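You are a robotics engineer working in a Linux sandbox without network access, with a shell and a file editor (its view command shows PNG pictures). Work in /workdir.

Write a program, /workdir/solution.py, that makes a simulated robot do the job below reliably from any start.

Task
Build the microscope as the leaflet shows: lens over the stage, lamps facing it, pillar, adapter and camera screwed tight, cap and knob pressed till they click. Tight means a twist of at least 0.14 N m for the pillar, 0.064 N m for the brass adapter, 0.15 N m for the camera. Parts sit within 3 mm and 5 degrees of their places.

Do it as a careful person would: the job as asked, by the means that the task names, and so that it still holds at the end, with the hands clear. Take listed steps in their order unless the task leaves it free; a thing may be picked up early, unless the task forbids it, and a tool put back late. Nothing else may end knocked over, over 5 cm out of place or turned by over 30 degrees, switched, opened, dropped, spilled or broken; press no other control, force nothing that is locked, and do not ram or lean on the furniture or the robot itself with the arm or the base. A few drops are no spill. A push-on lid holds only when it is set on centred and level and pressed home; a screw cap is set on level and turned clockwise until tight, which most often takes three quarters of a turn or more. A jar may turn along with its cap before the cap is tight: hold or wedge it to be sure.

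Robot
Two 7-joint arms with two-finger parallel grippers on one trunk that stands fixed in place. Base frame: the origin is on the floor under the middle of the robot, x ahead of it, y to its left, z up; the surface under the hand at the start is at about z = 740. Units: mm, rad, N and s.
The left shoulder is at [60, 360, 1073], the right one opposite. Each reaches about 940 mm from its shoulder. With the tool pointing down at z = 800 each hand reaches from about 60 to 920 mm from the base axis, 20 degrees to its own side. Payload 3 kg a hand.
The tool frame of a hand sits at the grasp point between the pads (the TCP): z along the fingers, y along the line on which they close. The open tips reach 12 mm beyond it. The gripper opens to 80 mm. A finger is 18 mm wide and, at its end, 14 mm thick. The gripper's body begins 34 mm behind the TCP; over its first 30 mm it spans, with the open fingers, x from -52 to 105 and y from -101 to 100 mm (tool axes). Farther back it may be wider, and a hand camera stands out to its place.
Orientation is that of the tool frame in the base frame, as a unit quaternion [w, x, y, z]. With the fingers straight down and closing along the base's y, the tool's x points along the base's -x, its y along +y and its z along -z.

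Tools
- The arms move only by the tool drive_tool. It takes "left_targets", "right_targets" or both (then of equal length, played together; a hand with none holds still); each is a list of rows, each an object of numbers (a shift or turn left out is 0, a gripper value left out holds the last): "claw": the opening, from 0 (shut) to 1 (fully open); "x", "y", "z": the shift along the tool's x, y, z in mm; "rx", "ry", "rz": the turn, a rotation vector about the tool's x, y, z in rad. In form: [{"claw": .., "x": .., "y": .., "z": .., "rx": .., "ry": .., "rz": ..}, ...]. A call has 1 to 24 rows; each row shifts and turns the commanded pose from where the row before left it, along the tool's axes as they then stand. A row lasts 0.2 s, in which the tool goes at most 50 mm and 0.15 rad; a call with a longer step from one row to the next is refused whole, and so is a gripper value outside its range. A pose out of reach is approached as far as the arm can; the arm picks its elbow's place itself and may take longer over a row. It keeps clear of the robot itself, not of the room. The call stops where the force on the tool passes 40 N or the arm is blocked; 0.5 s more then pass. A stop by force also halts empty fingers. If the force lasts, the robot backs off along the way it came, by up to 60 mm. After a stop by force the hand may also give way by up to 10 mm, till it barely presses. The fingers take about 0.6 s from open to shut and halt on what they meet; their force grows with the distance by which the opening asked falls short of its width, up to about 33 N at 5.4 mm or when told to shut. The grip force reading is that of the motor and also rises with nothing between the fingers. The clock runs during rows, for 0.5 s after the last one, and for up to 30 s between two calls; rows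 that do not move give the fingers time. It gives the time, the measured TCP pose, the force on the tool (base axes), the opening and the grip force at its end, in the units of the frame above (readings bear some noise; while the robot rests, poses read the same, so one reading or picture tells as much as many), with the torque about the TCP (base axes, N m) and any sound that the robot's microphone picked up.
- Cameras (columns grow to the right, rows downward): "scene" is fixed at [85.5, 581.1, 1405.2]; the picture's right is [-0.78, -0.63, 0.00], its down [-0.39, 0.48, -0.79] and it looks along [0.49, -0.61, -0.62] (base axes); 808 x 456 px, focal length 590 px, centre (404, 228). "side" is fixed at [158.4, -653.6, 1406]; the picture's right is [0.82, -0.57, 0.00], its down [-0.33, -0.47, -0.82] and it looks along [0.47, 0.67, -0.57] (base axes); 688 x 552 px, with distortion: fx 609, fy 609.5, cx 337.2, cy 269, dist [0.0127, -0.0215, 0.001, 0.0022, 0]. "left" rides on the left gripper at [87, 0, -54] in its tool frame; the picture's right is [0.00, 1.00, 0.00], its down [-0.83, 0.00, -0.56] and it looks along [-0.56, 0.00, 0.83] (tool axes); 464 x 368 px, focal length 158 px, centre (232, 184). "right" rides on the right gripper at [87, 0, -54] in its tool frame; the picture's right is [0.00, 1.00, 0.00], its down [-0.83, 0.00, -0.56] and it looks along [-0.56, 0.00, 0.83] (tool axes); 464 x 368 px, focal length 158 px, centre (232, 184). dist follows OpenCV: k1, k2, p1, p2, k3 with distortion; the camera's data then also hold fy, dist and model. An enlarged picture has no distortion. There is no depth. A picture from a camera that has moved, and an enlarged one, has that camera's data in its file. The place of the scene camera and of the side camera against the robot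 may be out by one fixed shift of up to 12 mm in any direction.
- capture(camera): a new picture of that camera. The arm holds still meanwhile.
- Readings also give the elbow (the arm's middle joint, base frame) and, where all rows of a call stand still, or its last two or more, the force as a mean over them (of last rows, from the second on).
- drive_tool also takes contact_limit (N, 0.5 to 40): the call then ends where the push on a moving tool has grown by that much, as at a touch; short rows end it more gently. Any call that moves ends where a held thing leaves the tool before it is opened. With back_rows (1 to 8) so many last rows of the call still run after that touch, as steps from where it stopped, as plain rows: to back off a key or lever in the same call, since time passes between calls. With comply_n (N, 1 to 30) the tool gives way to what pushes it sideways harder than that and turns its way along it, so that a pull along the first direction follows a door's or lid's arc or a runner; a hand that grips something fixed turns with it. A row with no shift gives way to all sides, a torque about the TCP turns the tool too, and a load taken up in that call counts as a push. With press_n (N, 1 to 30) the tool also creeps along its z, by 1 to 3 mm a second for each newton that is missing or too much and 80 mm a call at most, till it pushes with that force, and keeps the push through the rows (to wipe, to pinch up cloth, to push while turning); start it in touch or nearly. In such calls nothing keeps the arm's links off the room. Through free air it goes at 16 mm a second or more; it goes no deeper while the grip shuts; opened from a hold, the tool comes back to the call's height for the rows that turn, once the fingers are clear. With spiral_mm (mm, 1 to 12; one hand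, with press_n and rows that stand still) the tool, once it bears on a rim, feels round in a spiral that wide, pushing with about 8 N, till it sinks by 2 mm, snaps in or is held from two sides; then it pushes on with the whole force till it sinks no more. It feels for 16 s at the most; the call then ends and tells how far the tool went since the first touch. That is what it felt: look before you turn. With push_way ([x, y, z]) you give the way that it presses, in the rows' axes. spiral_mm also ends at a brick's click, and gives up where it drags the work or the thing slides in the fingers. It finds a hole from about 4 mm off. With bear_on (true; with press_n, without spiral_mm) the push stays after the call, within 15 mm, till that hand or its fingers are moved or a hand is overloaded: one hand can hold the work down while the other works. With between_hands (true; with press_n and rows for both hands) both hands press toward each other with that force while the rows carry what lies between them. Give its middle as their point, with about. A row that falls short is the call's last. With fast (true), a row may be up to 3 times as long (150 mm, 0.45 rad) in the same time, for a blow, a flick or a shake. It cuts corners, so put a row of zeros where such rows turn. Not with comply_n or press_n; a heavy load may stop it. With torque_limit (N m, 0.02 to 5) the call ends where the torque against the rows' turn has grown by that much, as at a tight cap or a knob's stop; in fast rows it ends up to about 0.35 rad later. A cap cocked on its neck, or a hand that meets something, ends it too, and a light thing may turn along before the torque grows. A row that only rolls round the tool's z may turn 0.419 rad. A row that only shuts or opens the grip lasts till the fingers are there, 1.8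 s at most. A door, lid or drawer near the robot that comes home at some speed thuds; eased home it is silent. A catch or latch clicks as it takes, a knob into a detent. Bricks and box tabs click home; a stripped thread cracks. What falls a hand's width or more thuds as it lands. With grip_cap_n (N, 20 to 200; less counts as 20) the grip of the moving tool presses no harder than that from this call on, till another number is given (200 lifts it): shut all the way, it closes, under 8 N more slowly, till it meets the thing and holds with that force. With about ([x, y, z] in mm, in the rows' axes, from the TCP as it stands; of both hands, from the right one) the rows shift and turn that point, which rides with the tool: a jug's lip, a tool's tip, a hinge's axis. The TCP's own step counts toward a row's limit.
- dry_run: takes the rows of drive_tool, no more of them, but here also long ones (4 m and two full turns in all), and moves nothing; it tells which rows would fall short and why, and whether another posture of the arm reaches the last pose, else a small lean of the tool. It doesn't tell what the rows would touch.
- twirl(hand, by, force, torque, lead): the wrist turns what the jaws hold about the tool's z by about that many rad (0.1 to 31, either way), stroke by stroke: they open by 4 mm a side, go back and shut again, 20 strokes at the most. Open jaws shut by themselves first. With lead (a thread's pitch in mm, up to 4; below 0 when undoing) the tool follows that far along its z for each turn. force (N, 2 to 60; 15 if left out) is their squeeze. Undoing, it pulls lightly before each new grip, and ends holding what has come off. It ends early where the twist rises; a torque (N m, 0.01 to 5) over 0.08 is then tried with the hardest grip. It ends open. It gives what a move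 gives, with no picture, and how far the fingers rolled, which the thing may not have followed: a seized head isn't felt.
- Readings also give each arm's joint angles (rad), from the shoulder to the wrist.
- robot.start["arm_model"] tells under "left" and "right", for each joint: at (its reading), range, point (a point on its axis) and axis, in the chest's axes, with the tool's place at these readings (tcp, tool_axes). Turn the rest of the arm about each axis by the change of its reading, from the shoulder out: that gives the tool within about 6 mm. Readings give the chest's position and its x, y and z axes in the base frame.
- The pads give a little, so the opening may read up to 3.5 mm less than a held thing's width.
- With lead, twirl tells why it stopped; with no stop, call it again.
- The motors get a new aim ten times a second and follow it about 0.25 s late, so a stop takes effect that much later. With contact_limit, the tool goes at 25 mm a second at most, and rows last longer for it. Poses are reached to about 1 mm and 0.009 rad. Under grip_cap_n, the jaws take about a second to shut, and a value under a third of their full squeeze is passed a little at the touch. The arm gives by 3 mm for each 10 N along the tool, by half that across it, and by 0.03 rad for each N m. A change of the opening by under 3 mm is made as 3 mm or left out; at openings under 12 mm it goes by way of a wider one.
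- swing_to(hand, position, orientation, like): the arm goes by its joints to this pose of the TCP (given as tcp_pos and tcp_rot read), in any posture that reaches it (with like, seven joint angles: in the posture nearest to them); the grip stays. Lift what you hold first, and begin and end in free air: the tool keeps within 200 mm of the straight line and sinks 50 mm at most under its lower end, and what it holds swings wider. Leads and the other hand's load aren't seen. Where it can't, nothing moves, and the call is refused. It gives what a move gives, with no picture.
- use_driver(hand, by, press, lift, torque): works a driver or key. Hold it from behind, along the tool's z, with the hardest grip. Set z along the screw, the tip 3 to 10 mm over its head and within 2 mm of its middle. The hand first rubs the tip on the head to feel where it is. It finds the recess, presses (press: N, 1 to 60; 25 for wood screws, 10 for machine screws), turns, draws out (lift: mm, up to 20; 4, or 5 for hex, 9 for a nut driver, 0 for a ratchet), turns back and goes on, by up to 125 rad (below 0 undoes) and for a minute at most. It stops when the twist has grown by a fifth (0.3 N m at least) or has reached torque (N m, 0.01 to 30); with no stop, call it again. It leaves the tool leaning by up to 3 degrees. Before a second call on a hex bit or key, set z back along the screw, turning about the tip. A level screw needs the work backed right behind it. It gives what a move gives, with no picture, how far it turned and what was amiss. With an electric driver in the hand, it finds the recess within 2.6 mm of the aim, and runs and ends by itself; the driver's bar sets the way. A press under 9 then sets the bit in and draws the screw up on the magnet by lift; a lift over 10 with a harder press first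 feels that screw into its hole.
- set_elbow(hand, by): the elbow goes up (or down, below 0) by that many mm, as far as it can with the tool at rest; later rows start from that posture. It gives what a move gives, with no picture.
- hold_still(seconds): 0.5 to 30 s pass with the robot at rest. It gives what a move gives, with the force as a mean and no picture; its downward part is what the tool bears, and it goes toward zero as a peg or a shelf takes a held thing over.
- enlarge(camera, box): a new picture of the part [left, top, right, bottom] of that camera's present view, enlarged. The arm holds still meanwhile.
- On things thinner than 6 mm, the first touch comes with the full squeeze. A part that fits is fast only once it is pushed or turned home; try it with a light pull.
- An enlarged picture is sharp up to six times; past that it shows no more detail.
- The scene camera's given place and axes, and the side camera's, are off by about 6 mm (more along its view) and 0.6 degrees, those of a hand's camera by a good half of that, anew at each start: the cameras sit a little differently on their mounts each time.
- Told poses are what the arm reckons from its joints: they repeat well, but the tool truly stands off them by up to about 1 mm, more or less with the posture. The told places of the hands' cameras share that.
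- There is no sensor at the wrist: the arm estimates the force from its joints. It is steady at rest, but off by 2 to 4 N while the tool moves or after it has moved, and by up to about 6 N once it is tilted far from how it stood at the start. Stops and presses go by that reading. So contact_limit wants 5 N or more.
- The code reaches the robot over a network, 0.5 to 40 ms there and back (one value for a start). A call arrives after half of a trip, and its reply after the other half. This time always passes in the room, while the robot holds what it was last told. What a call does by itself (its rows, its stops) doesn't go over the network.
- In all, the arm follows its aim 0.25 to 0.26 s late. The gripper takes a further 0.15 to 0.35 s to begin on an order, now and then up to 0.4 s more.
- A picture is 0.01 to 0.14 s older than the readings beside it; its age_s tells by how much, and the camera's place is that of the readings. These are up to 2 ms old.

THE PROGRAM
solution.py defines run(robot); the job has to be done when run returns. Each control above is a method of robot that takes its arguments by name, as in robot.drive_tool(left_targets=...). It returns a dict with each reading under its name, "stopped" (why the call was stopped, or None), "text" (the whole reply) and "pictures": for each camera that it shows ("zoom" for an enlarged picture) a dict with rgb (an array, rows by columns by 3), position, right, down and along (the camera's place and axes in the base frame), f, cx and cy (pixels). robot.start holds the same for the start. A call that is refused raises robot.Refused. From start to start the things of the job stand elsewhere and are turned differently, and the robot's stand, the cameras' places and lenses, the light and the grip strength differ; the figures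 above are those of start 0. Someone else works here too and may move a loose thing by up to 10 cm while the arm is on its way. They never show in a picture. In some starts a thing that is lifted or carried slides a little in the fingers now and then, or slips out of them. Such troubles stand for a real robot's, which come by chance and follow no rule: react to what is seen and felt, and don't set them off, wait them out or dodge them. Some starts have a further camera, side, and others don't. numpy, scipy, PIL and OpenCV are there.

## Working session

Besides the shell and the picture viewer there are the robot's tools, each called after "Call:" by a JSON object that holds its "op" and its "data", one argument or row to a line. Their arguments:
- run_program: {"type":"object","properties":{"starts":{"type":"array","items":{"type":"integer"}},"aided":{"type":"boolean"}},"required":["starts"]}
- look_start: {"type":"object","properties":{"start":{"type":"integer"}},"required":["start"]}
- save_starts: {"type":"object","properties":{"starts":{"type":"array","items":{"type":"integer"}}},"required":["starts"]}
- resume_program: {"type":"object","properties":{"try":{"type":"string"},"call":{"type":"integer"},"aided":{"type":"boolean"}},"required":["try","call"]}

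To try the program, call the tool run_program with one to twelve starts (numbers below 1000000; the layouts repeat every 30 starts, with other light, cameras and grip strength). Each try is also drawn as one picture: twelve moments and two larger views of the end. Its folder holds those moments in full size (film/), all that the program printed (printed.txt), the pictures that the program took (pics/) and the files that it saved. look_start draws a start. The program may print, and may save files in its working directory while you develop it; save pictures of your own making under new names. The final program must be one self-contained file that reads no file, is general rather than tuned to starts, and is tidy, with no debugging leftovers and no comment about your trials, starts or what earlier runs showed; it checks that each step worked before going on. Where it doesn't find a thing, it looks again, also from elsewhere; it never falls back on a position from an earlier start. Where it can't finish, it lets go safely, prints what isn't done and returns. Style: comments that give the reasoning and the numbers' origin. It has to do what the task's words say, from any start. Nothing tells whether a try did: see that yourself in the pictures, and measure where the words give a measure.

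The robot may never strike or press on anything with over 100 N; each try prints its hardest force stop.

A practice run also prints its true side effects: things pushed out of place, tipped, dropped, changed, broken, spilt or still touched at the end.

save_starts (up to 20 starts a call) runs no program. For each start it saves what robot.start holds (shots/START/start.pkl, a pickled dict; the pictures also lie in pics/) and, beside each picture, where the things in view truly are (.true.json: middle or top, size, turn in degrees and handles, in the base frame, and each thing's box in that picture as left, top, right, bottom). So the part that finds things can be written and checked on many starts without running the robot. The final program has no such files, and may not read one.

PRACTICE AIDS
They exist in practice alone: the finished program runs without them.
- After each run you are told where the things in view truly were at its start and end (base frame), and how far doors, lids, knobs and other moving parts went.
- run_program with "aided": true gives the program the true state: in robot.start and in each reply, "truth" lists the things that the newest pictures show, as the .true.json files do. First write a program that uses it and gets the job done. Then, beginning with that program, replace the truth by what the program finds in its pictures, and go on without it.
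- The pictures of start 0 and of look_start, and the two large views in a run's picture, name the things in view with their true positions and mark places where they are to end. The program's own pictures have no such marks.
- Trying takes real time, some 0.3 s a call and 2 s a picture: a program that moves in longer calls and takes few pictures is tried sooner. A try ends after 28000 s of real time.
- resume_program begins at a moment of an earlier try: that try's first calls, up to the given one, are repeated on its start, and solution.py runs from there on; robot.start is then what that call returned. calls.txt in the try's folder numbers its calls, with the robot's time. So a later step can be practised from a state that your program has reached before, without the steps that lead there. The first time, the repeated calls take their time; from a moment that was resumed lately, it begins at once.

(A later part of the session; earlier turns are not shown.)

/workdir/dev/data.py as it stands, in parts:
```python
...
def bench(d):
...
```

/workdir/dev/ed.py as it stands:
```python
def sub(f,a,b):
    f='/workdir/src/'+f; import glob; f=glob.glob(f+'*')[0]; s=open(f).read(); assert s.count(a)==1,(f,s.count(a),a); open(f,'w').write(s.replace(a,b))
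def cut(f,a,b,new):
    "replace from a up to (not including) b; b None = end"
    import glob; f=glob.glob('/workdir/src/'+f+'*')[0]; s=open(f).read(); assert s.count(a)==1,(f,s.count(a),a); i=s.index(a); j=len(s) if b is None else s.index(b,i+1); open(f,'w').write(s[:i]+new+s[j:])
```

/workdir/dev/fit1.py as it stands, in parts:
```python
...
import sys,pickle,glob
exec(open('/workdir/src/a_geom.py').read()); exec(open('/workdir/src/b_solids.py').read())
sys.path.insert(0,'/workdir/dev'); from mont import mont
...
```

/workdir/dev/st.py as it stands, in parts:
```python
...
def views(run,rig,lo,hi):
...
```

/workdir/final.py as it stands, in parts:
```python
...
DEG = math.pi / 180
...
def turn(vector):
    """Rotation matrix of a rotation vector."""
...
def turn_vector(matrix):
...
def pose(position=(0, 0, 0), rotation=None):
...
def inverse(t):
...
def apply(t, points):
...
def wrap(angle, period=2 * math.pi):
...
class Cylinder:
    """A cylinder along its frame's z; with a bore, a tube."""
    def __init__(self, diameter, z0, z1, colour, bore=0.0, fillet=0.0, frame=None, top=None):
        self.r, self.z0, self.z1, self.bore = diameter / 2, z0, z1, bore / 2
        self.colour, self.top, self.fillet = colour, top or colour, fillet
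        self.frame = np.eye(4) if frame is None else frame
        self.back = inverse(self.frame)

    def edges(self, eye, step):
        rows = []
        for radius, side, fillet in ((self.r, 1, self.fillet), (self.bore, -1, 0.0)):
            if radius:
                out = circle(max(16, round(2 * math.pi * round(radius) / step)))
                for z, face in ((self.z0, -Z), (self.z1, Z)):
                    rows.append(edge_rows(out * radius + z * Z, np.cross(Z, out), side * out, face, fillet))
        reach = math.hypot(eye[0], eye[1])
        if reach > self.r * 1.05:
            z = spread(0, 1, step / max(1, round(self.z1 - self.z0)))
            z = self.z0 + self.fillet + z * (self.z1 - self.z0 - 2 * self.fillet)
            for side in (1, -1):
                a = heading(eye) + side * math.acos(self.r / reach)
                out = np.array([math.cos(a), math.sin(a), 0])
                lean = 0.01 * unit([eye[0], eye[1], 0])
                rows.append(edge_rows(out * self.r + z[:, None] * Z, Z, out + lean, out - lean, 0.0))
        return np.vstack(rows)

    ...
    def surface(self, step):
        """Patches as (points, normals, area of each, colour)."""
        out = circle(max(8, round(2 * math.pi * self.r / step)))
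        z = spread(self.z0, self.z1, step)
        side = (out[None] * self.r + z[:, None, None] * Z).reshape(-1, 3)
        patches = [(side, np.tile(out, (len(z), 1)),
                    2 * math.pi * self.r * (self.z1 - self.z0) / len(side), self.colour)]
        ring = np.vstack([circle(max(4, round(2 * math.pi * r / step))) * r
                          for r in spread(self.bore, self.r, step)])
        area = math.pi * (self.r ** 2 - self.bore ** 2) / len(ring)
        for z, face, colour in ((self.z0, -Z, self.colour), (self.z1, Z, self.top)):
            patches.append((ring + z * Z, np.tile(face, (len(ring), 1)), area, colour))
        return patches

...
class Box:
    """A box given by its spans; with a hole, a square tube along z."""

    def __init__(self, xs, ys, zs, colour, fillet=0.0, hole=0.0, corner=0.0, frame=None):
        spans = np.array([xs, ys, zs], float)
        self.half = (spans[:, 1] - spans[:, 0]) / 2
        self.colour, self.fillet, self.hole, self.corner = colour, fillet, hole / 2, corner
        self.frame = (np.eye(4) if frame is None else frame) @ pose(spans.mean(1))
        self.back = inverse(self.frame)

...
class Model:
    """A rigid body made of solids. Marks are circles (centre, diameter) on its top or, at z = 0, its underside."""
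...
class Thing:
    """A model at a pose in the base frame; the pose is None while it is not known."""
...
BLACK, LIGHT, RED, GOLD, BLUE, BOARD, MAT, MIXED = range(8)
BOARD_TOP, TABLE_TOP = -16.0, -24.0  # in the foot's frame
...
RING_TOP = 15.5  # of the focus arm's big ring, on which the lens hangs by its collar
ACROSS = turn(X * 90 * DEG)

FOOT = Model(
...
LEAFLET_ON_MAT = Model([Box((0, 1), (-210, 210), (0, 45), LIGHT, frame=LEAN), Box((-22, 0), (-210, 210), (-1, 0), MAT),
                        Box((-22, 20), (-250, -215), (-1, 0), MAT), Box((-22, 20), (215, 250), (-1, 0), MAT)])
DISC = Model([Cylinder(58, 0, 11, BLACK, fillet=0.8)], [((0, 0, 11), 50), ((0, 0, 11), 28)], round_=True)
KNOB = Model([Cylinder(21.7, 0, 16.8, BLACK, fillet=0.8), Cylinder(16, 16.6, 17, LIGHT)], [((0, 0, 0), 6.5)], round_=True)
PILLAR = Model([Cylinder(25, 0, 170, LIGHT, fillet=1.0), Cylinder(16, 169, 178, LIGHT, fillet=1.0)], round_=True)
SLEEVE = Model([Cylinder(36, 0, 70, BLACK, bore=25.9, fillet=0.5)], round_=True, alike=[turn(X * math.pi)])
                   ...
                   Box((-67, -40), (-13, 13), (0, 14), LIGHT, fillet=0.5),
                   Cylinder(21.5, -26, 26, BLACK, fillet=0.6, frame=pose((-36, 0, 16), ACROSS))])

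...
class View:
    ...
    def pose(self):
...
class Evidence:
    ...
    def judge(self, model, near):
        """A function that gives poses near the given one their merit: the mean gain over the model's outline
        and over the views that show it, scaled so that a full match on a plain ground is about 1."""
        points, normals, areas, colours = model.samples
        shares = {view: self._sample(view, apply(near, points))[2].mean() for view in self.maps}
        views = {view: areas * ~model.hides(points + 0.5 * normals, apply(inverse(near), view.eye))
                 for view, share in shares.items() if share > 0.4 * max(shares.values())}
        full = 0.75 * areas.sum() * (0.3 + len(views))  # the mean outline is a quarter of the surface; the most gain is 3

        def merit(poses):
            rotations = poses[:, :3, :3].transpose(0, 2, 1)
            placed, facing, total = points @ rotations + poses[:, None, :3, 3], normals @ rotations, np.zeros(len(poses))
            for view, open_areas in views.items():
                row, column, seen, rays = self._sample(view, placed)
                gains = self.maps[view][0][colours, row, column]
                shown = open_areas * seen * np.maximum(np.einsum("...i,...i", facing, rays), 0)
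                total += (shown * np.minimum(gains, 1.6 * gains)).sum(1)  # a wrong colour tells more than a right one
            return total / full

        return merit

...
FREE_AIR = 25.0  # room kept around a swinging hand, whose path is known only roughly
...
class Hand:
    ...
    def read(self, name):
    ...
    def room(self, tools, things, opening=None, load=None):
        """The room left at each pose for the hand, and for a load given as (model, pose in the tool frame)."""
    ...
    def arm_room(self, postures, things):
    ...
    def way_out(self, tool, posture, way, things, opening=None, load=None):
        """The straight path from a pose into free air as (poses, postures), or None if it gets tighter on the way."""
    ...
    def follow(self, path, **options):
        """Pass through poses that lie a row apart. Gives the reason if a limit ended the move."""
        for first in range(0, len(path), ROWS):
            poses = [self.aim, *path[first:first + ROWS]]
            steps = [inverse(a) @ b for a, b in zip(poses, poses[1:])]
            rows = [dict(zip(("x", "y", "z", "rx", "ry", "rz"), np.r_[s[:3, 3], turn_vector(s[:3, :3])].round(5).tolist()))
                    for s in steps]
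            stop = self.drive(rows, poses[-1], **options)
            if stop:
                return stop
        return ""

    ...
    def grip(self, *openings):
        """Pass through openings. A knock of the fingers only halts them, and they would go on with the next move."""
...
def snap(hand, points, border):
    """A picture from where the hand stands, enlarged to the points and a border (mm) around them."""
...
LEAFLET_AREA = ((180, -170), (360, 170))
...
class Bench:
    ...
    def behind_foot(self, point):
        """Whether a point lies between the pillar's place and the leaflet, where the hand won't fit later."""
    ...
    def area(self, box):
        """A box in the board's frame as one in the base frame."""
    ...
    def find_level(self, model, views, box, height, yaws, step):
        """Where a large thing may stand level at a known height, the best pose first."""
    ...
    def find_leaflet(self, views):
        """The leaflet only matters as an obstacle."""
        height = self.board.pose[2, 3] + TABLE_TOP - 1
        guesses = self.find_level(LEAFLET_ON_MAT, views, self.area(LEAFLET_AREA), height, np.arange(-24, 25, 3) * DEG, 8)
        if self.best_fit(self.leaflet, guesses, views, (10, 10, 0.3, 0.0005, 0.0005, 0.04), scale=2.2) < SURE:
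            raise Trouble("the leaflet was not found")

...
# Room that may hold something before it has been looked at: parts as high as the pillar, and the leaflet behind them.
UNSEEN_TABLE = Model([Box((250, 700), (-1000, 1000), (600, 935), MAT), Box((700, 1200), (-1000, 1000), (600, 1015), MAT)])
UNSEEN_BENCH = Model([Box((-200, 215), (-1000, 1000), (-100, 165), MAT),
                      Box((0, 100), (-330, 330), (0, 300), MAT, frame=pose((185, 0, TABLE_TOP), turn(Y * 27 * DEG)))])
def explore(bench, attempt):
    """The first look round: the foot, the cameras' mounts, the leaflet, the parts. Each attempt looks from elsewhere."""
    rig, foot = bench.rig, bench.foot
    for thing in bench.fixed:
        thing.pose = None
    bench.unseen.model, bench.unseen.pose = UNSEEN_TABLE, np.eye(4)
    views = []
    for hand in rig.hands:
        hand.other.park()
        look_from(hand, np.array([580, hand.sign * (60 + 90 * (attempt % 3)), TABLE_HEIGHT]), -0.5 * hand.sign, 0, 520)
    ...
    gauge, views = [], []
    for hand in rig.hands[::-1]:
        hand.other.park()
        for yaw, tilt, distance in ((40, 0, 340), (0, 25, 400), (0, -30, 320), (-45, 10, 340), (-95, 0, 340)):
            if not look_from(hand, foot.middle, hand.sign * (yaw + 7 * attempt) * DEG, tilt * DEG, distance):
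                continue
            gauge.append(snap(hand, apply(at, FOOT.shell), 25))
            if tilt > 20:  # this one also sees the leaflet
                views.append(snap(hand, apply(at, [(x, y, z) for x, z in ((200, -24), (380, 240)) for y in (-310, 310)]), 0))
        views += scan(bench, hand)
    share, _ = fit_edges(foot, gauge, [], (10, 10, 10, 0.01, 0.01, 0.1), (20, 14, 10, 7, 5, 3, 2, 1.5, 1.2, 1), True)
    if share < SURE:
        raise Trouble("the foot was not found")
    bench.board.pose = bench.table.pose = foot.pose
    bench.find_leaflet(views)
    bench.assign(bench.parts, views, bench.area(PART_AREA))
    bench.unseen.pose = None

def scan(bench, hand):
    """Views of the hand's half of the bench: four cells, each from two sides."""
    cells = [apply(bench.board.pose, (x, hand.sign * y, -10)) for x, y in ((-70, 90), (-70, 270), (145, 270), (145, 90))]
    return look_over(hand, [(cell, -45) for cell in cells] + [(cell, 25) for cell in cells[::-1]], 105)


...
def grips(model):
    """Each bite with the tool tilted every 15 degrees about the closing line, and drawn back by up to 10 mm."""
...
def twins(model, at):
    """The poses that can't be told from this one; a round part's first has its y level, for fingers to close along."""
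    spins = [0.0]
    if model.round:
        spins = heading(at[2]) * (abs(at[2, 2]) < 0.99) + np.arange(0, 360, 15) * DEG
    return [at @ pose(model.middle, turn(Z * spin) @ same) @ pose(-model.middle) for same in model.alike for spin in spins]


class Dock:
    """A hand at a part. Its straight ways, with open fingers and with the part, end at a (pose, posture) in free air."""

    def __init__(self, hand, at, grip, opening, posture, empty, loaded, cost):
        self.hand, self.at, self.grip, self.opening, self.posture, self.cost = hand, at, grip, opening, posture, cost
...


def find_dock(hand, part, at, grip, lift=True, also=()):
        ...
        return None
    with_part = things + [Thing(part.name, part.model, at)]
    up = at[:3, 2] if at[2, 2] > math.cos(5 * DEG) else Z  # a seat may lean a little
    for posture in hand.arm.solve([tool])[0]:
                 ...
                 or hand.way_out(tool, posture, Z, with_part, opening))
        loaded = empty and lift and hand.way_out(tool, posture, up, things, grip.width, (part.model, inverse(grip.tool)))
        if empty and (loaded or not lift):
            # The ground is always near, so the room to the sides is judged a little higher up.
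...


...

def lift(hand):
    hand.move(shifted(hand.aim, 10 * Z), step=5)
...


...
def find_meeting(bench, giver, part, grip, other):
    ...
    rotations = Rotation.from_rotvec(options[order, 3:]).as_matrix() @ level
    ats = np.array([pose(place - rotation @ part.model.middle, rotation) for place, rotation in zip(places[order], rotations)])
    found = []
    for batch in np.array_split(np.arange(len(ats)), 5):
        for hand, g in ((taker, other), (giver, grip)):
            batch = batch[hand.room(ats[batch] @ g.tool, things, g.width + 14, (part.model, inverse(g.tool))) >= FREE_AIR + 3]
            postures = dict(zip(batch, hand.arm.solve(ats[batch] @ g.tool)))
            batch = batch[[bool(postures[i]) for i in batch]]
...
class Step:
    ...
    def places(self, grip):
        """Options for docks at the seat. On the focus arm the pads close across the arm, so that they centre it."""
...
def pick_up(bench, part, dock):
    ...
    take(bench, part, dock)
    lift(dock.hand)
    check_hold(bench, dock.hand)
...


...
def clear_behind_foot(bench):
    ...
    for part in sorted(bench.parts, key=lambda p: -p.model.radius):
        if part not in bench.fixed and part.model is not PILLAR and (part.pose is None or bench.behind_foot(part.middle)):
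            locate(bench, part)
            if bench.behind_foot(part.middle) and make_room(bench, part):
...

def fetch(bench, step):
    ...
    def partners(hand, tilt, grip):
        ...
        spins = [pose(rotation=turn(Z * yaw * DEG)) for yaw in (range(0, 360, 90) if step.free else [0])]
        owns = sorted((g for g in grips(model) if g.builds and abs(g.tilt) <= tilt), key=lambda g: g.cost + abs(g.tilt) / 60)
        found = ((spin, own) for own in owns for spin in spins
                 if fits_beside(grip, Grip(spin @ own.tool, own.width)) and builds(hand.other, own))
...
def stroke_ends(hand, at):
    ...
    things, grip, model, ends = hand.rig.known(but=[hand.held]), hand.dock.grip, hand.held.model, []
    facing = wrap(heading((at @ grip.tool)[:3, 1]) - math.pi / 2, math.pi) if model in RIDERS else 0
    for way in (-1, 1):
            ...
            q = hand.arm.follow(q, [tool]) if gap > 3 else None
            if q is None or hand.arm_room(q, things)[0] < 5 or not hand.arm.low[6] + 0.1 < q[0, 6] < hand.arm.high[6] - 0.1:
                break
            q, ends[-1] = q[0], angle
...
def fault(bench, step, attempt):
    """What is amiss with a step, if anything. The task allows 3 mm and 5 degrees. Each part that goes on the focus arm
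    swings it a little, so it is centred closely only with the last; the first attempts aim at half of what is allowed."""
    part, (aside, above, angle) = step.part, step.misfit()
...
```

```bash
cd /workdir; cat > /tmp/e.py <<'E'
exec(open('/workdir/dev/ed.py').read())
import re
f='/workdir/src/b_solids.py'; s=open(f).read(); open(f,'w').write(re.sub(r'\bspread\(','midpoints(',s))
sub('b_','''            grid = (midpoints(-self.half[i], self.half[i], step)[:, None, None] * axes[i]''','''            grid = (midpoints(-self.half[i], self.half[i], step)[:, None, None] * axes[i]''')
sub('c_','''KNOB = Model([Cylinder(21.7, 0, 16.8, BLACK, fillet=0.8), Cylinder(16, 16.6, 17, LIGHT)], [((0, 0, 0), 6.5)], round_=True)''',
'''KNOB = Model([Cylinder(21.7, 0, 16.8, BLACK, fillet=0.8), Cylinder(16, 16.6, 17, LIGHT)],
             [((0, 0, 0), 6.5)], round_=True)''')
sub('c_','ACROSS = turn(X * 90 * DEG)\n','')
sub('c_','frame=pose((-36, 0, 16), ACROSS)','frame=pose((-36, 0, 16), turn(X * 90 * DEG))')
sub('d_','''        full = 0.75 * areas.sum() * (0.3 + len(views))  # the mean outline is a quarter of the surface; the most gain is 3
''','''        # The mean outline is a quarter of the surface, and the greatest gain is 3.
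        full = 0.75 * areas.sum() * (0.3 + len(views))
''')
sub('d_','''            rotations = poses[:, :3, :3].transpose(0, 2, 1)
            placed, facing, total = points @ rotations + poses[:, None, :3, 3], normals @ rotations, np.zeros(len(poses))
''','''            rotations, total = poses[:, :3, :3].transpose(0, 2, 1), np.zeros(len(poses))
            placed, facing = points @ rotations + poses[:, None, :3, 3], normals @ rotations
''')
sub('f_','''            rows = [dict(zip(("x", "y", "z", "rx", "ry", "rz"), np.r_[s[:3, 3], turn_vector(s[:3, :3])].round(5).tolist()))
                    for s in steps]
''','''            numbers = [np.r_[step[:3, 3], turn_vector(step[:3, :3])].round(5).tolist() for step in steps]
            rows = [dict(zip(("x", "y", "z", "rx", "ry", "rz"), row)) for row in numbers]
''')
sub('h_','''        height = self.board.pose[2, 3] + TABLE_TOP - 1
        guesses = self.find_level(LEAFLET_ON_MAT, views, self.area(LEAFLET_AREA), height, np.arange(-24, 25, 3) * DEG, 8)
''','''        height, yaws = self.board.pose[2, 3] + TABLE_TOP - 1, np.arange(-24, 25, 3) * DEG
        guesses = self.find_level(LEAFLET_ON_MAT, views, self.area(LEAFLET_AREA), height, yaws, 8)
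''')
sub('i_','''Model([Box((250, 700), (-1000, 1000), (600, 935), MAT), Box((700, 1200), (-1000, 1000), (600, 1015), MAT)])''',
'''Model([Box((250, 700), (-1000, 1000), (600, 935), MAT),
                      Box((700, 1200), (-1000, 1000), (600, 1015), MAT)])''')
sub('i_','''"""The first look round: the foot, the cameras' mounts, the leaflet, the parts. Each attempt looks from elsewhere."""''',
'''"""Find the foot, the cameras' mounts, the leaflet and the parts. Each attempt looks from elsewhere."""''')
sub('i_','''                views.append(snap(hand, apply(at, [(x, y, z) for x, z in ((200, -24), (380, 240)) for y in (-310, 310)]), 0))
''','''                corners = [(x, y, z) for x, z in ((200, TABLE_TOP), (380, 240)) for y in (-310, 310)]
                views.append(snap(hand, apply(at, corners), 0))
''')
sub('i_','''    cells = [apply(bench.board.pose, (x, hand.sign * y, -10)) for x, y in ((-70, 90), (-70, 270), (145, 270), (145, 90))]
''','''    middles = (-70, 90), (-70, 270), (145, 270), (145, 90)
    cells = [apply(bench.board.pose, (x, hand.sign * y, -10)) for x, y in middles]
''')
sub('j_','''    return [at @ pose(model.middle, turn(Z * spin) @ same) @ pose(-model.middle) for same in model.alike for spin in spins]''',
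'''    return [at @ pose(model.middle, turn(Z * spin) @ same) @ pose(-model.middle)
            for same in model.alike for spin in spins]''')
sub('j_','''"""A hand at a part. Its straight ways, with open fingers and with the part, end at a (pose, posture) in free air."""''',
'''"""A hand at a part. Its straight ways out, empty and loaded, end at a (pose, posture) in free air."""''')
sub('j_','''        loaded = empty and lift and hand.way_out(tool, posture, up, things, grip.width, (part.model, inverse(grip.tool)))
''','''        loaded = empty and lift and hand.way_out(tool, posture, up, things, grip.width, load)
''')
sub('j_','''    with_part = things + [Thing(part.name, part.model, at)]
''','''    with_part, load = things + [Thing(part.name, part.model, at)], (part.model, inverse(grip.tool))
''')
sub('k_','''    ats = np.array([pose(place - rotation @ part.model.middle, rotation) for place, rotation in zip(places[order], rotations)])
''','''    ats = np.array(list(map(pose, places[order], rotations))) @ pose(-part.model.middle)
''')
sub('k_','''            batch = batch[hand.room(ats[batch] @ g.tool, things, g.width + 14, (part.model, inverse(g.tool))) >= FREE_AIR + 3]
''','''            room = hand.room(ats[batch] @ g.tool, things, g.width + 14, (part.model, inverse(g.tool)))
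            batch = batch[room >= FREE_AIR + 3]
''')
sub('m_','''        if part not in bench.fixed and part.model is not PILLAR and (part.pose is None or bench.behind_foot(part.middle)):
''','''        if part in bench.fixed or part.model is PILLAR:
            continue
        if part.pose is None or bench.behind_foot(part.middle):
''')
sub('m_','''        owns = sorted((g for g in grips(model) if g.builds and abs(g.tilt) <= tilt), key=lambda g: g.cost + abs(g.tilt) / 60)
''','''        owns = sorted((own for own in grips(model) if own.builds and abs(own.tilt) <= tilt),
                      key=lambda own: own.cost + abs(own.tilt) / 60)
''')
sub('n_','''            if q is None or hand.arm_room(q, things)[0] < 5 or not hand.arm.low[6] + 0.1 < q[0, 6] < hand.arm.high[6] - 0.1:
''','''            if q is None or hand.arm_room(q, things)[0] < 5 or not low < q[0, 6] < high:
''')
sub('n_','''    facing = wrap(heading''','''    low, high = hand.arm.low[6] + 0.1, hand.arm.high[6] - 0.1  # of the wrist's roll
    facing = wrap(heading''')
sub('o_','''    """What is amiss with a step, if anything. The task allows 3 mm and 5 degrees. Each part that goes on the focus arm
    swings it a little, so it is centred closely only with the last; the first attempts aim at half of what is allowed."""''',
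'''    """What is amiss with a step, if anything. The task allows 3 mm and 5 degrees. Each part that goes on the focus arm
    swings it a little, so it is centred closely only with the last, at first to half of what is allowed."""''')
E
python3 /tmp/e.py; python3 dev/build.py; awk 'length>120{print FILENAME":"FNR": "$0}' src/*.py | cut -c1-175
cat > dev/unused.py <<'E'
import ast,collections,re
s=open('/workdir/final.py').read(); t=ast.parse(s)
loads=collections.Counter(n.id for n in ast.walk(t) if isinstance(n,ast.Name) and isinstance(n.ctx,ast.Load))
attrs=collections.Counter(n.attr for n in ast.walk(t) if isinstance(n,ast.Attribute) and isinstance(n.ctx,ast.Load))
for n in t.body:
    names=[n.name] if isinstance(n,(ast.FunctionDef,ast.ClassDef)) else [x.id for tg in getattr(n,'targets',[]) for x in ast.walk(tg) if isinstance(x,ast.Name)] if isinstance(n,ast.Assign) else [a.asname or a.name for a in getattr(n,'names',[])]
    for k in names:
        if not loads[k]: print('unused',k)
    if isinstance(n,ast.ClassDef):
        for m in n.body:
            if isinstance(m,ast.FunctionDef) and not attrs[m.name] and m.name!='__init__': print('unused method',n.name,m.name)
for a in {n.attr for n in ast.walk(t) if isinstance(n,ast.Attribute) and isinstance(n.ctx,ast.Store)}:
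    if not attrs[a]: print('unused attr',a)
kw=collections.Counter(k.arg for n in ast.walk(t) if isinstance(n,ast.Call) for k in n.keywords)
top={n.name for n in t.body if isinstance(n,ast.FunctionDef)}
for f in ast.walk(t):
    if isinstance(f,ast.FunctionDef):
        L={n.id for n in ast.walk(f) if isinstance(n,ast.Name) and isinstance(n.ctx,ast.Load)}
        St={n.id for n in ast.walk(f) if isinstance(n,ast.Name) and isinstance(n.ctx,ast.Store)}|{a.arg for a in f.args.args}
        for k in St-L-{'_','self'}: print('unused local',f.name,k)
        for k in St&top: print('shadows',f.name,k)
E
python3 dev/unused.py; grep -n 'top=' src/*.py
```

```text
unused run
unused local sweep layer
shadows sweep lift
shadows find_dock lift
shadows docks lift
unused local edges eye
src/b_solids.py:50:    def __init__(self, diameter, z0, z1, colour, bore=0.0, fillet=0.0, frame=None, top=None):
```

```bash
cd /workdir; cat > /tmp/e.py <<'E'
exec(open('/workdir/dev/ed.py').read())
sub('b_',', frame=None, top=None):',', frame=None):')
sub('b_','self.colour, self.top, self.fillet = colour, top or colour, fillet','self.colour, self.fillet = colour, fillet')
sub('b_','''        for z, face, colour in ((self.z0, -Z, self.colour), (self.z1, Z, self.top)):
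            patches.append((ring + z * Z, np.tile(face, (len(ring), 1)), area, colour))''','''        for z, face in ((self.z0, -Z), (self.z1, Z)):
            patches.append((ring + z * Z, np.tile(face, (len(ring), 1)), area, self.colour))''')
sub('k_','def lift(hand):','def lift_clear(hand):')
sub('m_','    lift(dock.hand)','    lift_clear(dock.hand)')
E
python3 /tmp/e.py; grep -n '\.top\b\|[^_.a-z]lift(' src/*.py dev/*.py | head; grep -n 'Cylinder(.*, .*, .*, .*, .*, .*, .*, .*)' src/*.py | grep -v = | head -3; OMP_NUM_THREADS=1 timeout 500 python3 dev/plan.py b 30 57 | cut -c1-150
```

```text
dev/fallback_040.py:141:        self.colour, self.top, self.fillet = colour, top or colour, fillet
dev/fallback_040.py:197:        for z, face, colour in ((self.z0, -Z, self.colour), (self.z1, Z, self.top)):
dev/fallback_040.py:1720:def lift(hand):
dev/fallback_040.py:1997:    lift(dock.hand)
src/c_parts.py:91:              ([Cylinder(62, -112, -92, LIGHT), Cylinder(90, -295, -107, LIGHT),
30 lamp [170. -14. -10.] t96 3.3s lamp take r tilt-60 z30 lean20 yaw-28 o14 c1.4 | DOWN r tilt-60 z30 lean30 yaw60 o14 c0.2 at [  73. -156.] t90 | lam
30 pillar [113. 130.  72.] t0 0.5s lens take r tilt0 z68 lean0 yaw4 o14 c0.0 | DOWN r tilt0 z68 lean0 yaw-0 o14 c0.0 at [  43. -148.] t0 | pill take l
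57 lamp [-148. -145.  -11.] t72 5.1s lamp take r tilt-120 z18 lean48 yaw-178 o14 c3.6 | DOWN r tilt-120 z18 lean30 yaw30 o14 c0.0 at [ -25. -252.] t90
```

Call:
{"op": "run_program", "data": {
  "starts": [268,240,298,264,244,247,248,258,261,262,269,267]
}}

```text
start 268: the program ran to its end; ended at 2182 s after 1611 calls; force stops 2, the hardest at 40 N; side effects: none; picture: runs/047_start268/film.png
truly, at the start (base frame, mm): stage disc middle [443.0, 225.0, 761.0], turned -90.0 degrees; lamp middle [715.0, -24.0, 749.0], turned 131.0 degrees; lamp middle [396.0, -172.0, 757.0], turned 134.0 degrees; height sleeve middle [742.0, 372.0, 758.0], turned 94.0 degrees; focus arm middle [515.0, 396.0, 765.0], turned -143.0 degrees; zoom lens middle [689.0, -85.0, 784.0], turned -110.0 degrees; dimmer knob middle [424.0, 345.0, 756.0], turned 160.0 degrees; pillar middle [643.0, 215.0, 837.0], turned -90.0 degrees; pillar cap middle [655.0, -229.0, 754.0], turned -175.0 degrees; brass adapter middle [647.0, -162.0, 766.0], turned 164.0 degrees; camera middle [396.0, 11.0, 771.0], turned 39.0 degrees; white charging lead middle [667.0, -310.0, 742.0]; small flat plug middle [766.0, -284.0, 744.0], turned -90.0 degrees; microscope foot middle [558.0, 85.0, 764.0], turned -90.0 degrees; wide plug middle [767.0, -336.0, 744.0], turned -90.0 degrees; microscope work board middle [543.0, 85.0, 751.0], turned -90.0 degrees
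truly, at the end (base frame, mm): stage disc middle [535.0, 84.0, 765.0], turned -141.0 degrees; lamp middle [535.0, 136.0, 796.0], turned -90.0 degrees; lamp middle [534.0, 32.0, 796.0], turned 90.0 degrees; height sleeve middle [625.0, 83.0, 803.0], turned 131.0 degrees; focus arm middle [577.0, 83.0, 854.0], turned -90.0 degrees; zoom lens middle [536.0, 83.0, 833.0], turned 26.0 degrees; dimmer knob middle [487.0, 138.0, 775.0], turned 10.0 degrees; pillar middle [625.0, 83.0, 857.0], turned -7.0 degrees; pillar cap middle [625.0, 83.0, 945.0], turned -96.0 degrees; brass adapter middle [534.0, 84.0, 882.0], turned -12.0 degrees; camera middle [533.0, 84.0, 917.0], turned -60.0 degrees

start 240: the program ran to its end; ended at 3438 s after 2233 calls; force stops 0; side effects: none; picture: runs/047_start240/film.png
truly, at the start (base frame, mm): stage disc middle [493.0, 125.0, 761.0], turned -90.0 degrees; lamp middle [750.0, -30.0, 756.0], turned 151.0 degrees; lamp middle [717.0, -376.0, 770.0], turned -69.0 degrees; height sleeve middle [651.0, 178.0, 783.0], turned 28.0 degrees; focus arm middle [569.0, 309.0, 763.0], turned -122.0 degrees; zoom lens middle [727.0, -149.0, 784.0], turned -32.0 degrees; dimmer knob middle [580.0, 208.0, 756.0], turned 83.0 degrees; pillar middle [693.0, 115.0, 837.0], turned -90.0 degrees; pillar cap middle [749.0, -231.0, 753.0], turned -122.0 degrees; brass adapter middle [689.0, -262.0, 766.0], turned 28.0 degrees; camera middle [469.0, -83.0, 771.0], turned 75.0 degrees; microscope foot middle [608.0, -15.0, 764.0], turned -90.0 degrees; microscope work board middle [593.0, -15.0, 751.0], turned -90.0 degrees; white charging lead middle [717.0, -410.0, 742.0]; microscope leaflet middle [918.0, -105.0, 873.0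], turned -88.0 degrees; small flat plug middle [816.0, -384.0, 744.0], turned -90.0 degrees
truly, at the end (base frame, mm): stage disc middle [580.0, -15.0, 765.0], turned -139.0 degrees; lamp middle [582.0, -17.0, 779.0], turned 122.0 degrees; lamp middle [580.0, 37.0, 796.0], turned -90.0 degrees; height sleeve middle [651.0, 178.0, 783.0], turned 28.0 degrees; focus arm middle [569.0, 309.0, 763.0], turned -122.0 degrees; zoom lens middle [621.0, -181.0, 784.0], turned -26.0 degrees; dimmer knob middle [580.0, 208.0, 756.0], turned 83.0 degrees; pillar middle [461.0, 53.0, 837.0], turned -83.0 degrees; pillar cap middle [749.0, -231.0, 753.0], turned -122.0 degrees; brass adapter middle [689.0, -262.0, 766.0], turned 28.0 degrees; camera middle [469.0, -83.0, 771.0], turned 75.0 degrees

start 298: the program ran to its end; ended at 2106 s after 1518 calls; force stops 1, the hardest at 40 N; side effects: none; picture: runs/047_start298/film.png
truly, at the start (base frame, mm): stage disc middle [443.0, 225.0, 761.0], turned -90.0 degrees; lamp middle [715.0, -24.0, 749.0], turned 131.0 degrees; lamp middle [396.0, -172.0, 757.0], turned 134.0 degrees; height sleeve middle [742.0, 372.0, 758.0], turned 94.0 degrees; focus arm middle [515.0, 396.0, 765.0], turned -143.0 degrees; zoom lens middle [689.0, -85.0, 784.0], turned -110.0 degrees; dimmer knob middle [424.0, 345.0, 756.0], turned 160.0 degrees; pillar middle [643.0, 215.0, 837.0], turned -90.0 degrees; pillar cap middle [655.0, -229.0, 754.0], turned -175.0 degrees; brass adapter middle [647.0, -162.0, 766.0], turned 164.0 degrees; camera middle [396.0, 11.0, 771.0], turned 39.0 degrees; microscope foot middle [558.0, 85.0, 764.0], turned -90.0 degrees; microscope work board middle [543.0, 85.0,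 751.0], turned -90.0 degrees; white charging lead middle [667.0, -310.0, 742.0]; microscope leaflet middle [848.0, 85.0, 873.0], turned -90.0 degrees; small flat plug middle [766.0, -284.0, 744.0], turned -90.0 degrees
truly, at the end (base frame, mm): stage disc middle [533.0, 84.0, 765.0], turned -142.0 degrees; lamp middle [533.0, 31.0, 796.0], turned 90.0 degrees; lamp middle [534.0, 136.0, 796.0], turned -90.0 degrees; height sleeve middle [623.0, 83.0, 803.0], turned 136.0 degrees; focus arm middle [575.0, 84.0, 854.0], turned -90.0 degrees; zoom lens middle [535.0, 84.0, 833.0], turned -48.0 degrees; dimmer knob middle [486.0, 138.0, 775.0], turned 15.0 degrees; pillar middle [624.0, 83.0, 857.0], turned -9.0 degrees; pillar cap middle [624.0, 83.0, 945.0], turned 107.0 degrees; brass adapter middle [533.0, 84.0, 882.0], turned -95.0 degrees; camera middle [532.0, 84.0, 917.0], turned 8.0 degrees

start 264: the program ran to its end; ended at 1995 s after 1471 calls; force stops 1, the hardest at 40 N; side effects: none; picture: runs/047_start264/film.png
truly, at the start (base frame, mm): stage disc middle [543.0, 75.0, 761.0], turned -90.0 degrees; lamp middle [534.0, -76.0, 757.0], turned -75.0 degrees; lamp middle [752.0, -279.0, 757.0], turned -91.0 degrees; height sleeve middle [755.0, 167.0, 783.0], turned 178.0 degrees; focus arm middle [638.0, 213.0, 765.0], turned -47.0 degrees; zoom lens middle [517.0, -172.0, 784.0], turned -112.0 degrees; dimmer knob middle [473.0, 145.0, 751.0], turned -89.0 degrees; pillar middle [743.0, 65.0, 837.0], turned -90.0 degrees; pillar cap middle [827.0, -394.0, 747.0], turned 167.0 degrees; brass adapter middle [825.0, -316.0, 758.0], turned 16.0 degrees; camera middle [842.0, -220.0, 762.0], turned 18.0 degrees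; microscope foot middle [658.0, -65.0, 764.0], turned -90.0 degrees; microscope work board middle [643.0, -65.0, 751.0], turned -90.0 degrees; white charging lead middle [767.0, -460.0, 742.0]; microscope leaflet middle [972.0, -33.0, 873.0], turned -90.0 degrees
truly, at the end (base frame, mm): stage disc middle [633.0, -66.0, 765.0], turned -141.0 degrees; lamp middle [634.0, -14.0, 796.0], turned -90.0 degrees; lamp middle [633.0, -118.0, 796.0], turned 90.0 degrees; height sleeve middle [724.0, -67.0, 803.0], turned -179.0 degrees; focus arm middle [675.0, -66.0, 854.0], turned -90.0 degrees; zoom lens middle [635.0, -66.0, 833.0], turned 46.0 degrees; dimmer knob middle [586.0, -12.0, 775.0], turned 179.0 degrees; pillar middle [724.0, -66.0, 857.0], turned -7.0 degrees; pillar cap middle [723.0, -66.0, 945.0], turned -112.0 degrees; brass adapter middle [633.0, -66.0, 882.0], turned -140.0 degrees; camera middle [632.0, -66.0, 917.0], turned 26.0 degrees

start 244: the program ran to its end; ended at 2057 s after 1515 calls; force stops 1, the hardest at 40 N; side effects: none; picture: runs/047_start244/film.png
truly, at the start (base frame, mm): stage disc middle [443.0, 125.0, 761.0], turned -90.0 degrees; lamp middle [479.0, -132.0, 757.0], turned 17.0 degrees; lamp middle [408.0, -301.0, 757.0], turned 7.0 degrees; height sleeve middle [711.0, 196.0, 775.0], turned 135.0 degrees; focus arm middle [557.0, 236.0, 765.0], turned 21.0 degrees; zoom lens middle [744.0, -146.0, 763.0], turned -91.0 degrees; dimmer knob middle [413.0, 255.0, 756.0], turned 31.0 degrees; pillar middle [643.0, 115.0, 837.0], turned -90.0 degrees; pillar cap middle [616.0, -315.0, 755.0], turned 169.0 degrees; brass adapter middle [643.0, -220.0, 766.0], turned -90.0 degrees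; camera middle [396.0, -43.0, 771.0], turned -140.0 degrees; microscope foot middle [558.0, -15.0, 764.0], turned -90.0 degrees; microscope work board middle [543.0, -15.0, 751.0], turned -90.0 degrees; microscope leaflet middle [891.0, 27.0, 873.0], turned -79.0 degrees; white charging lead middle [667.0, -410.0, 742.0]
truly, at the end (base frame, mm): stage disc middle [534.0, -16.0, 765.0], turned -129.0 degrees; lamp middle [535.0, 37.0, 796.0], turned -91.0 degrees; lamp middle [534.0, -68.0, 796.0], turned 90.0 degrees; height sleeve middle [624.0, -16.0, 803.0], turned 89.0 degrees; focus arm middle [576.0, -16.0, 854.0], turned -90.0 degrees; zoom lens middle [535.0, -16.0, 833.0], turned 72.0 degrees; dimmer knob middle [487.0, 39.0, 775.0], turned -145.0 degrees; pillar middle [624.0, -16.0, 857.0], turned -19.0 degrees; pillar cap middle [624.0, -16.0, 945.0], turned 163.0 degrees; brass adapter middle [534.0, -16.0, 882.0], turned 58.0 degrees; camera middle [532.0, -16.0, 917.0], turned 72.0 degrees

start 247: the program ran to its end; ended at 1997 s after 1433 calls; force stops 0; side effects: none; picture: runs/047_start247/film.png
truly, at the start (base frame, mm): stage disc middle [543.0, 125.0, 761.0], turned -90.0 degrees; lamp middle [585.0, -164.0, 757.0], turned 21.0 degrees; lamp middle [476.0, -274.0, 749.0], turned -12.0 degrees; height sleeve middle [855.0, 200.0, 757.0], turned -87.0 degrees; focus arm middle [629.0, 200.0, 765.0], turned -90.0 degrees; zoom lens middle [805.0, -66.0, 767.0], turned 142.0 degrees; dimmer knob middle [587.0, 304.0, 753.0], turned 175.0 degrees; pillar middle [743.0, 115.0, 837.0], turned -90.0 degrees; pillar cap middle [729.0, -224.0, 755.0], turned -10.0 degrees; brass adapter middle [808.0, -260.0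, 762.0], turned -142.0 degrees; camera middle [505.0, -97.0, 771.0], turned -80.0 degrees; white charging lead middle [767.0, -410.0, 742.0]; microscope foot middle [658.0, -15.0, 764.0], turned -90.0 degrees; microscope work board middle [643.0, -15.0, 751.0], turned -90.0 degrees; small flat plug middle [866.0, -384.0, 744.0], turned -90.0 degrees; wide plug middle [867.0, -436.0, 744.0], turned -90.0 degrees
truly, at the end (base frame, mm): stage disc middle [633.0, -16.0, 765.0], turned -39.0 degrees; lamp middle [633.0, 37.0, 796.0], turned -90.0 degrees; lamp middle [632.0, -68.0, 796.0], turned 90.0 degrees; height sleeve middle [723.0, -16.0, 803.0], turned -64.0 degrees; focus arm middle [674.0, -15.0, 854.0], turned -91.0 degrees; zoom lens middle [634.0, -15.0, 833.0], turned 89.0 degrees; dimmer knob middle [585.0, 39.0, 775.0], turned -112.0 degrees; pillar middle [723.0, -16.0, 857.0], turned -8.0 degrees; pillar cap middle [723.0, -16.0, 945.0], turned -5.0 degrees; brass adapter middle [632.0, -15.0, 882.0], turned 166.0 degrees; camera middle [631.0, -14.0, 917.0], turned -145.0 degrees

start 248: the program ran to its end; ended at 1896 s after 1396 calls; force stops 4, the hardest at 40 N; side effects: none; picture: runs/047_start248/film.png
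truly, at the start (base frame, mm): stage disc middle [443.0, 275.0, 761.0], turned -90.0 degrees; lamp middle [629.0, -17.0, 757.0], turned -37.0 degrees; lamp middle [617.0, -97.0, 757.0], turned 87.0 degrees; height sleeve middle [678.0, 336.0, 783.0], turned 44.0 degrees; focus arm middle [529.0, 350.0, 765.0], turned -90.0 degrees; zoom lens middle [748.0, 50.0, 763.0], turned 102.0 degrees; dimmer knob middle [508.0, 425.0, 756.0], turned -10.0 degrees; pillar middle [643.0, 265.0, 837.0], turned -90.0 degrees; pillar cap middle [734.0, -169.0, 747.0], turned -46.0 degrees; brass adapter middle [760.0, -96.0, 758.0], turned -14.0 degrees; camera middle [394.0, 77.0, 771.0], turned 30.0 degrees; microscope foot middle [558.0, 135.0, 764.0], turned -90.0 degrees; white charging lead middle [667.0, -260.0, 742.0]; microscope work board middle [543.0, 135.0, 751.0], turned -90.0 degrees; small flat plug middle [766.0, -234.0, 744.0], turned -90.0 degrees; microscope leaflet middle [879.0, 25.0, 873.0], turned -91.0 degrees
truly, at the end (base frame, mm): stage disc middle [531.0, 136.0, 765.0], turned -39.0 degrees; lamp middle [531.0, 188.0, 796.0], turned -90.0 degrees; lamp middle [531.0, 84.0, 796.0], turned 90.0 degrees; height sleeve middle [621.0, 136.0, 803.0], turned 24.0 degrees; focus arm middle [572.0, 136.0, 854.0], turned -90.0 degrees; zoom lens middle [531.0, 137.0, 833.0], turned 87.0 degrees; dimmer knob middle [483.0, 190.0, 775.0], turned 150.0 degrees; pillar middle [621.0, 136.0, 857.0], turned -1.0 degrees; pillar cap middle [621.0, 136.0, 945.0], turned -44.0 degrees; brass adapter middle [529.0, 137.0, 881.0], turned -24.0 degrees; camera middle [528.0, 137.0, 916.0], turned -85.0 degrees

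start 258: the program ran to its end; ended at 2027 s after 1470 calls; force stops 1, the hardest at 40 N; side effects: none; picture: runs/047_start258/film.png
truly, at the start (base frame, mm): stage disc middle [393.0, 125.0, 761.0], turned -90.0 degrees; lamp middle [494.0, -142.0, 757.0], turned -155.0 degrees; lamp middle [349.0, -297.0, 757.0], turned 70.0 degrees; height sleeve middle [627.0, 262.0, 783.0], turned -126.0 degrees; focus arm middle [507.0, 203.0, 765.0], turned 176.0 degrees; zoom lens middle [692.0, -19.0, 763.0], turned 111.0 degrees; dimmer knob middle [434.0, 272.0, 756.0], turned 147.0 degrees; pillar middle [593.0, 115.0, 837.0], turned -90.0 degrees; pillar cap middle [339.0, -236.0, 753.0], turned -130.0 degrees; brass adapter middle [600.0, -269.0, 766.0], turned -119.0 degrees; camera middle [374.0, -89.0, 771.0], turned 98.0 degrees; microscope foot middle [508.0, -15.0, 764.0], turned -90.0 degrees; microscope work board middle [493.0, -15.0, 751.0], turned -90.0 degrees; white charging lead middle [617.0, -410.0, 742.0]; microscope leaflet middle [826.0, 10.0, 873.0], turned -94.0 degrees; small flat plug middle [716.0, -384.0, 744.0], turned -90.0 degrees
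truly, at the end (base frame, mm): stage disc middle [483.0, -13.0, 765.0], turned -139.0 degrees; lamp middle [483.0, 38.0, 796.0], turned -90.0 degrees; lamp middle [483.0, -66.0, 796.0], turned 90.0 degrees; height sleeve middle [574.0, -14.0, 803.0], turned -106.0 degrees; focus arm middle [525.0, -13.0, 854.0], turned -91.0 degrees; zoom lens middle [484.0, -13.0, 833.0], turned 23.0 degrees; dimmer knob middle [435.0, 40.0, 775.0], turned -53.0 degrees; pillar middle [573.0, -14.0, 857.0], turned -16.0 degrees; pillar cap middle [573.0, -14.0, 945.0], turned -137.0 degrees; brass adapter middle [483.0, -13.0, 882.0], turned 89.0 degrees; camera middle [482.0, -14.0, 917.0], turned 72.0 degrees

start 261: the program ran to its end; ended at 2083 s after 1488 calls; force stops 0; side effects: none; picture: runs/047_start261/film.png
truly, at the start (base frame, mm): stage disc middle [493.0, 225.0, 761.0], turned -90.0 degrees; lamp middle [434.0, 261.0, 754.0], turned -174.0 degrees; lamp middle [429.0, -112.0, 770.0], turned 127.0 degrees; height sleeve middle [771.0, 334.0, 775.0], turned 69.0 degrees; focus arm middle [631.0, 362.0, 765.0], turned 139.0 degrees; zoom lens middle [802.0, 26.0, 771.0], turned -92.0 degrees; dimmer knob middle [472.0, 367.0, 756.0], turned 48.0 degrees; pillar middle [693.0, 215.0, 837.0], turned -90.0 degrees; pillar cap middle [766.0, -150.0, 747.0], turned -117.0 degrees; brass adapter middle [781.0, -220.0, 758.0], turned -56.0 degrees; camera middle [721.0, -56.0, 771.0], turned -134.0 degrees; microscope foot middle [608.0, 85.0, 764.0], turned -90.0 degrees; microscope work board middle [593.0, 85.0, 751.0], turned -90.0 degrees; white charging lead middle [717.0, -310.0, 742.0]; small flat plug middle [816.0, -284.0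, 744.0], turned -90.0 degrees; black charging lead middle [717.0, -434.0, 742.0]
truly, at the end (base frame, mm): stage disc middle [583.0, 84.0, 765.0], turned -50.0 degrees; lamp middle [584.0, 136.0, 796.0], turned -90.0 degrees; lamp middle [584.0, 32.0, 796.0], turned 90.0 degrees; height sleeve middle [674.0, 84.0, 803.0], turned 33.0 degrees; focus arm middle [625.0, 84.0, 854.0], turned -90.0 degrees; zoom lens middle [584.0, 83.0, 833.0], turned 133.0 degrees; dimmer knob middle [536.0, 138.0, 775.0], turned -121.0 degrees; pillar middle [674.0, 84.0, 857.0], turned -5.0 degrees; pillar cap middle [674.0, 84.0, 945.0], turned -101.0 degrees; brass adapter middle [583.0, 83.0, 882.0], turned 146.0 degrees; camera middle [581.0, 84.0, 917.0], turned -164.0 degrees

start 262: the program ran to its end; ended at 2164 s after 1565 calls; force stops 0; side effects: none; picture: runs/047_start262/film.png
truly, at the start (base frame, mm): stage disc middle [443.0, 225.0, 761.0], turned -90.0 degrees; lamp middle [437.0, -18.0, 757.0], turned -81.0 degrees; lamp middle [383.0, -159.0, 770.0], turned -44.0 degrees; height sleeve middle [752.0, 311.0, 757.0], turned -89.0 degrees; focus arm middle [563.0, 278.0, 765.0], turned -1.0 degrees; zoom lens middle [747.0, 81.0, 763.0], turned -99.0 degrees; dimmer knob middle [490.0, 367.0, 756.0], turned -53.0 degrees; pillar middle [643.0, 215.0, 837.0], turned -90.0 degrees; pillar cap middle [627.0, -140.0, 755.0], turned -35.0 degrees; brass adapter middle [708.0, -221.0, 762.0], turned 161.0 degrees; camera middle [710.0, 27.0, 767.0], turned -136.0 degrees; microscope foot middle [558.0, 85.0, 764.0], turned -90.0 degrees; microscope work board middle [543.0, 85.0, 751.0], turned -90.0 degrees; white charging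 lead middle [667.0, -310.0, 742.0]
truly, at the end (base frame, mm): stage disc middle [531.0, 86.0, 765.0], turned -135.0 degrees; lamp middle [531.0, 138.0, 796.0], turned -90.0 degrees; lamp middle [531.0, 33.0, 796.0], turned 90.0 degrees; height sleeve middle [621.0, 85.0, 803.0], turned 14.0 degrees; focus arm middle [573.0, 85.0, 854.0], turned -90.0 degrees; zoom lens middle [531.0, 85.0, 833.0], turned 145.0 degrees; dimmer knob middle [483.0, 139.0, 775.0], turned 107.0 degrees; pillar middle [621.0, 85.0, 857.0], turned -13.0 degrees; pillar cap middle [621.0, 85.0, 945.0], turned -37.0 degrees; brass adapter middle [530.0, 85.0, 882.0], turned -68.0 degrees; camera middle [529.0, 85.0, 917.0], turned 129.0 degrees

start 269: the program ran to its end; ended at 2008 s after 1451 calls; force stops 2, the hardest at 40 N; side effects: none; picture: runs/047_start269/film.png
truly, at the start (base frame, mm): stage disc middle [493.0, 175.0, 761.0], turned -90.0 degrees; lamp middle [441.0, -112.0, 757.0], turned 95.0 degrees; lamp middle [724.0, -291.0, 770.0], turned -177.0 degrees; height sleeve middle [707.0, 289.0, 783.0], turned 103.0 degrees; focus arm middle [579.0, 250.0, 765.0], turned -90.0 degrees; zoom lens middle [790.0, 88.0, 773.0], turned 128.0 degrees; dimmer knob middle [547.0, 338.0, 756.0], turned -142.0 degrees; pillar middle [693.0, 165.0, 837.0], turned -90.0 degrees; pillar cap middle [438.0, -244.0, 753.0], turned -138.0 degrees; brass adapter middle [786.0, -227.0, 758.0], turned -8.0 degrees; camera middle [562.0, -95.0, 771.0], turned 167.0 degrees; microscope foot middle [608.0, 35.0, 764.0], turned -90.0 degrees; microscope work board middle [593.0, 35.0, 751.0], turned -90.0 degrees; white charging lead middle [717.0, -360.0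, 742.0]; small flat plug middle [816.0, -334.0, 744.0], turned -90.0 degrees; black charging lead middle [717.0, -484.0, 742.0]
truly, at the end (base frame, mm): stage disc middle [583.0, 35.0, 765.0], turned -46.0 degrees; lamp middle [584.0, 87.0, 796.0], turned -90.0 degrees; lamp middle [584.0, -17.0, 796.0], turned 90.0 degrees; height sleeve middle [674.0, 35.0, 803.0], turned 82.0 degrees; focus arm middle [625.0, 36.0, 854.0], turned -91.0 degrees; zoom lens middle [584.0, 36.0, 833.0], turned -34.0 degrees; dimmer knob middle [535.0, 89.0, 775.0], turned 29.0 degrees; pillar middle [673.0, 35.0, 857.0], turned -8.0 degrees; pillar cap middle [673.0, 35.0, 945.0], turned -111.0 degrees; brass adapter middle [583.0, 37.0, 882.0], turned 135.0 degrees; camera middle [581.0, 37.0, 917.0], turned 34.0 degrees

start 267: the program ran to its end; ended at 1825 s after 1308 calls; force stops 0; side effects: none; picture: runs/047_start267/film.png
truly, at the start (base frame, mm): stage disc middle [543.0, 125.0, 761.0], turned -90.0 degrees; lamp middle [482.0, -160.0, 754.0], turned 92.0 degrees; lamp middle [478.0, -213.0, 770.0], turned 103.0 degrees; height sleeve middle [740.0, 269.0, 783.0], turned -7.0 degrees; focus arm middle [636.0, 245.0, 765.0], turned 31.0 degrees; zoom lens middle [758.0, -162.0, 784.0], turned -87.0 degrees; dimmer knob middle [545.0, 280.0, 756.0], turned -113.0 degrees; pillar middle [743.0, 115.0, 837.0], turned -90.0 degrees; pillar cap middle [779.0, -316.0, 755.0], turned 142.0 degrees; brass adapter middle [460.0, -268.0, 757.0], turned -87.0 degrees; camera middle [626.0, -168.0, 771.0], turned -125.0 degrees; microscope foot middle [658.0, -15.0, 764.0], turned -90.0 degrees; microscope work board middle [643.0, -15.0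, 751.0], turned -90.0 degrees; white charging lead middle [767.0, -410.0, 742.0]; small flat plug middle [866.0, -384.0, 744.0], turned -90.0 degrees
truly, at the end (base frame, mm): stage disc middle [632.0, -15.0, 765.0], turned -45.0 degrees; lamp middle [631.0, 37.0, 796.0], turned -90.0 degrees; lamp middle [631.0, -67.0, 796.0], turned 90.0 degrees; height sleeve middle [721.0, -15.0, 803.0], turned -1.0 degrees; focus arm middle [673.0, -14.0, 854.0], turned -90.0 degrees; zoom lens middle [632.0, -14.0, 833.0], turned 105.0 degrees; dimmer knob middle [583.0, 39.0, 775.0], turned 56.0 degrees; pillar middle [721.0, -15.0, 857.0], turned -22.0 degrees; pillar cap middle [721.0, -15.0, 945.0], turned 130.0 degrees; brass adapter middle [631.0, -14.0, 881.0], turned 54.0 degrees; camera middle [629.0, -14.0, 917.0], turned -173.0 degrees
```

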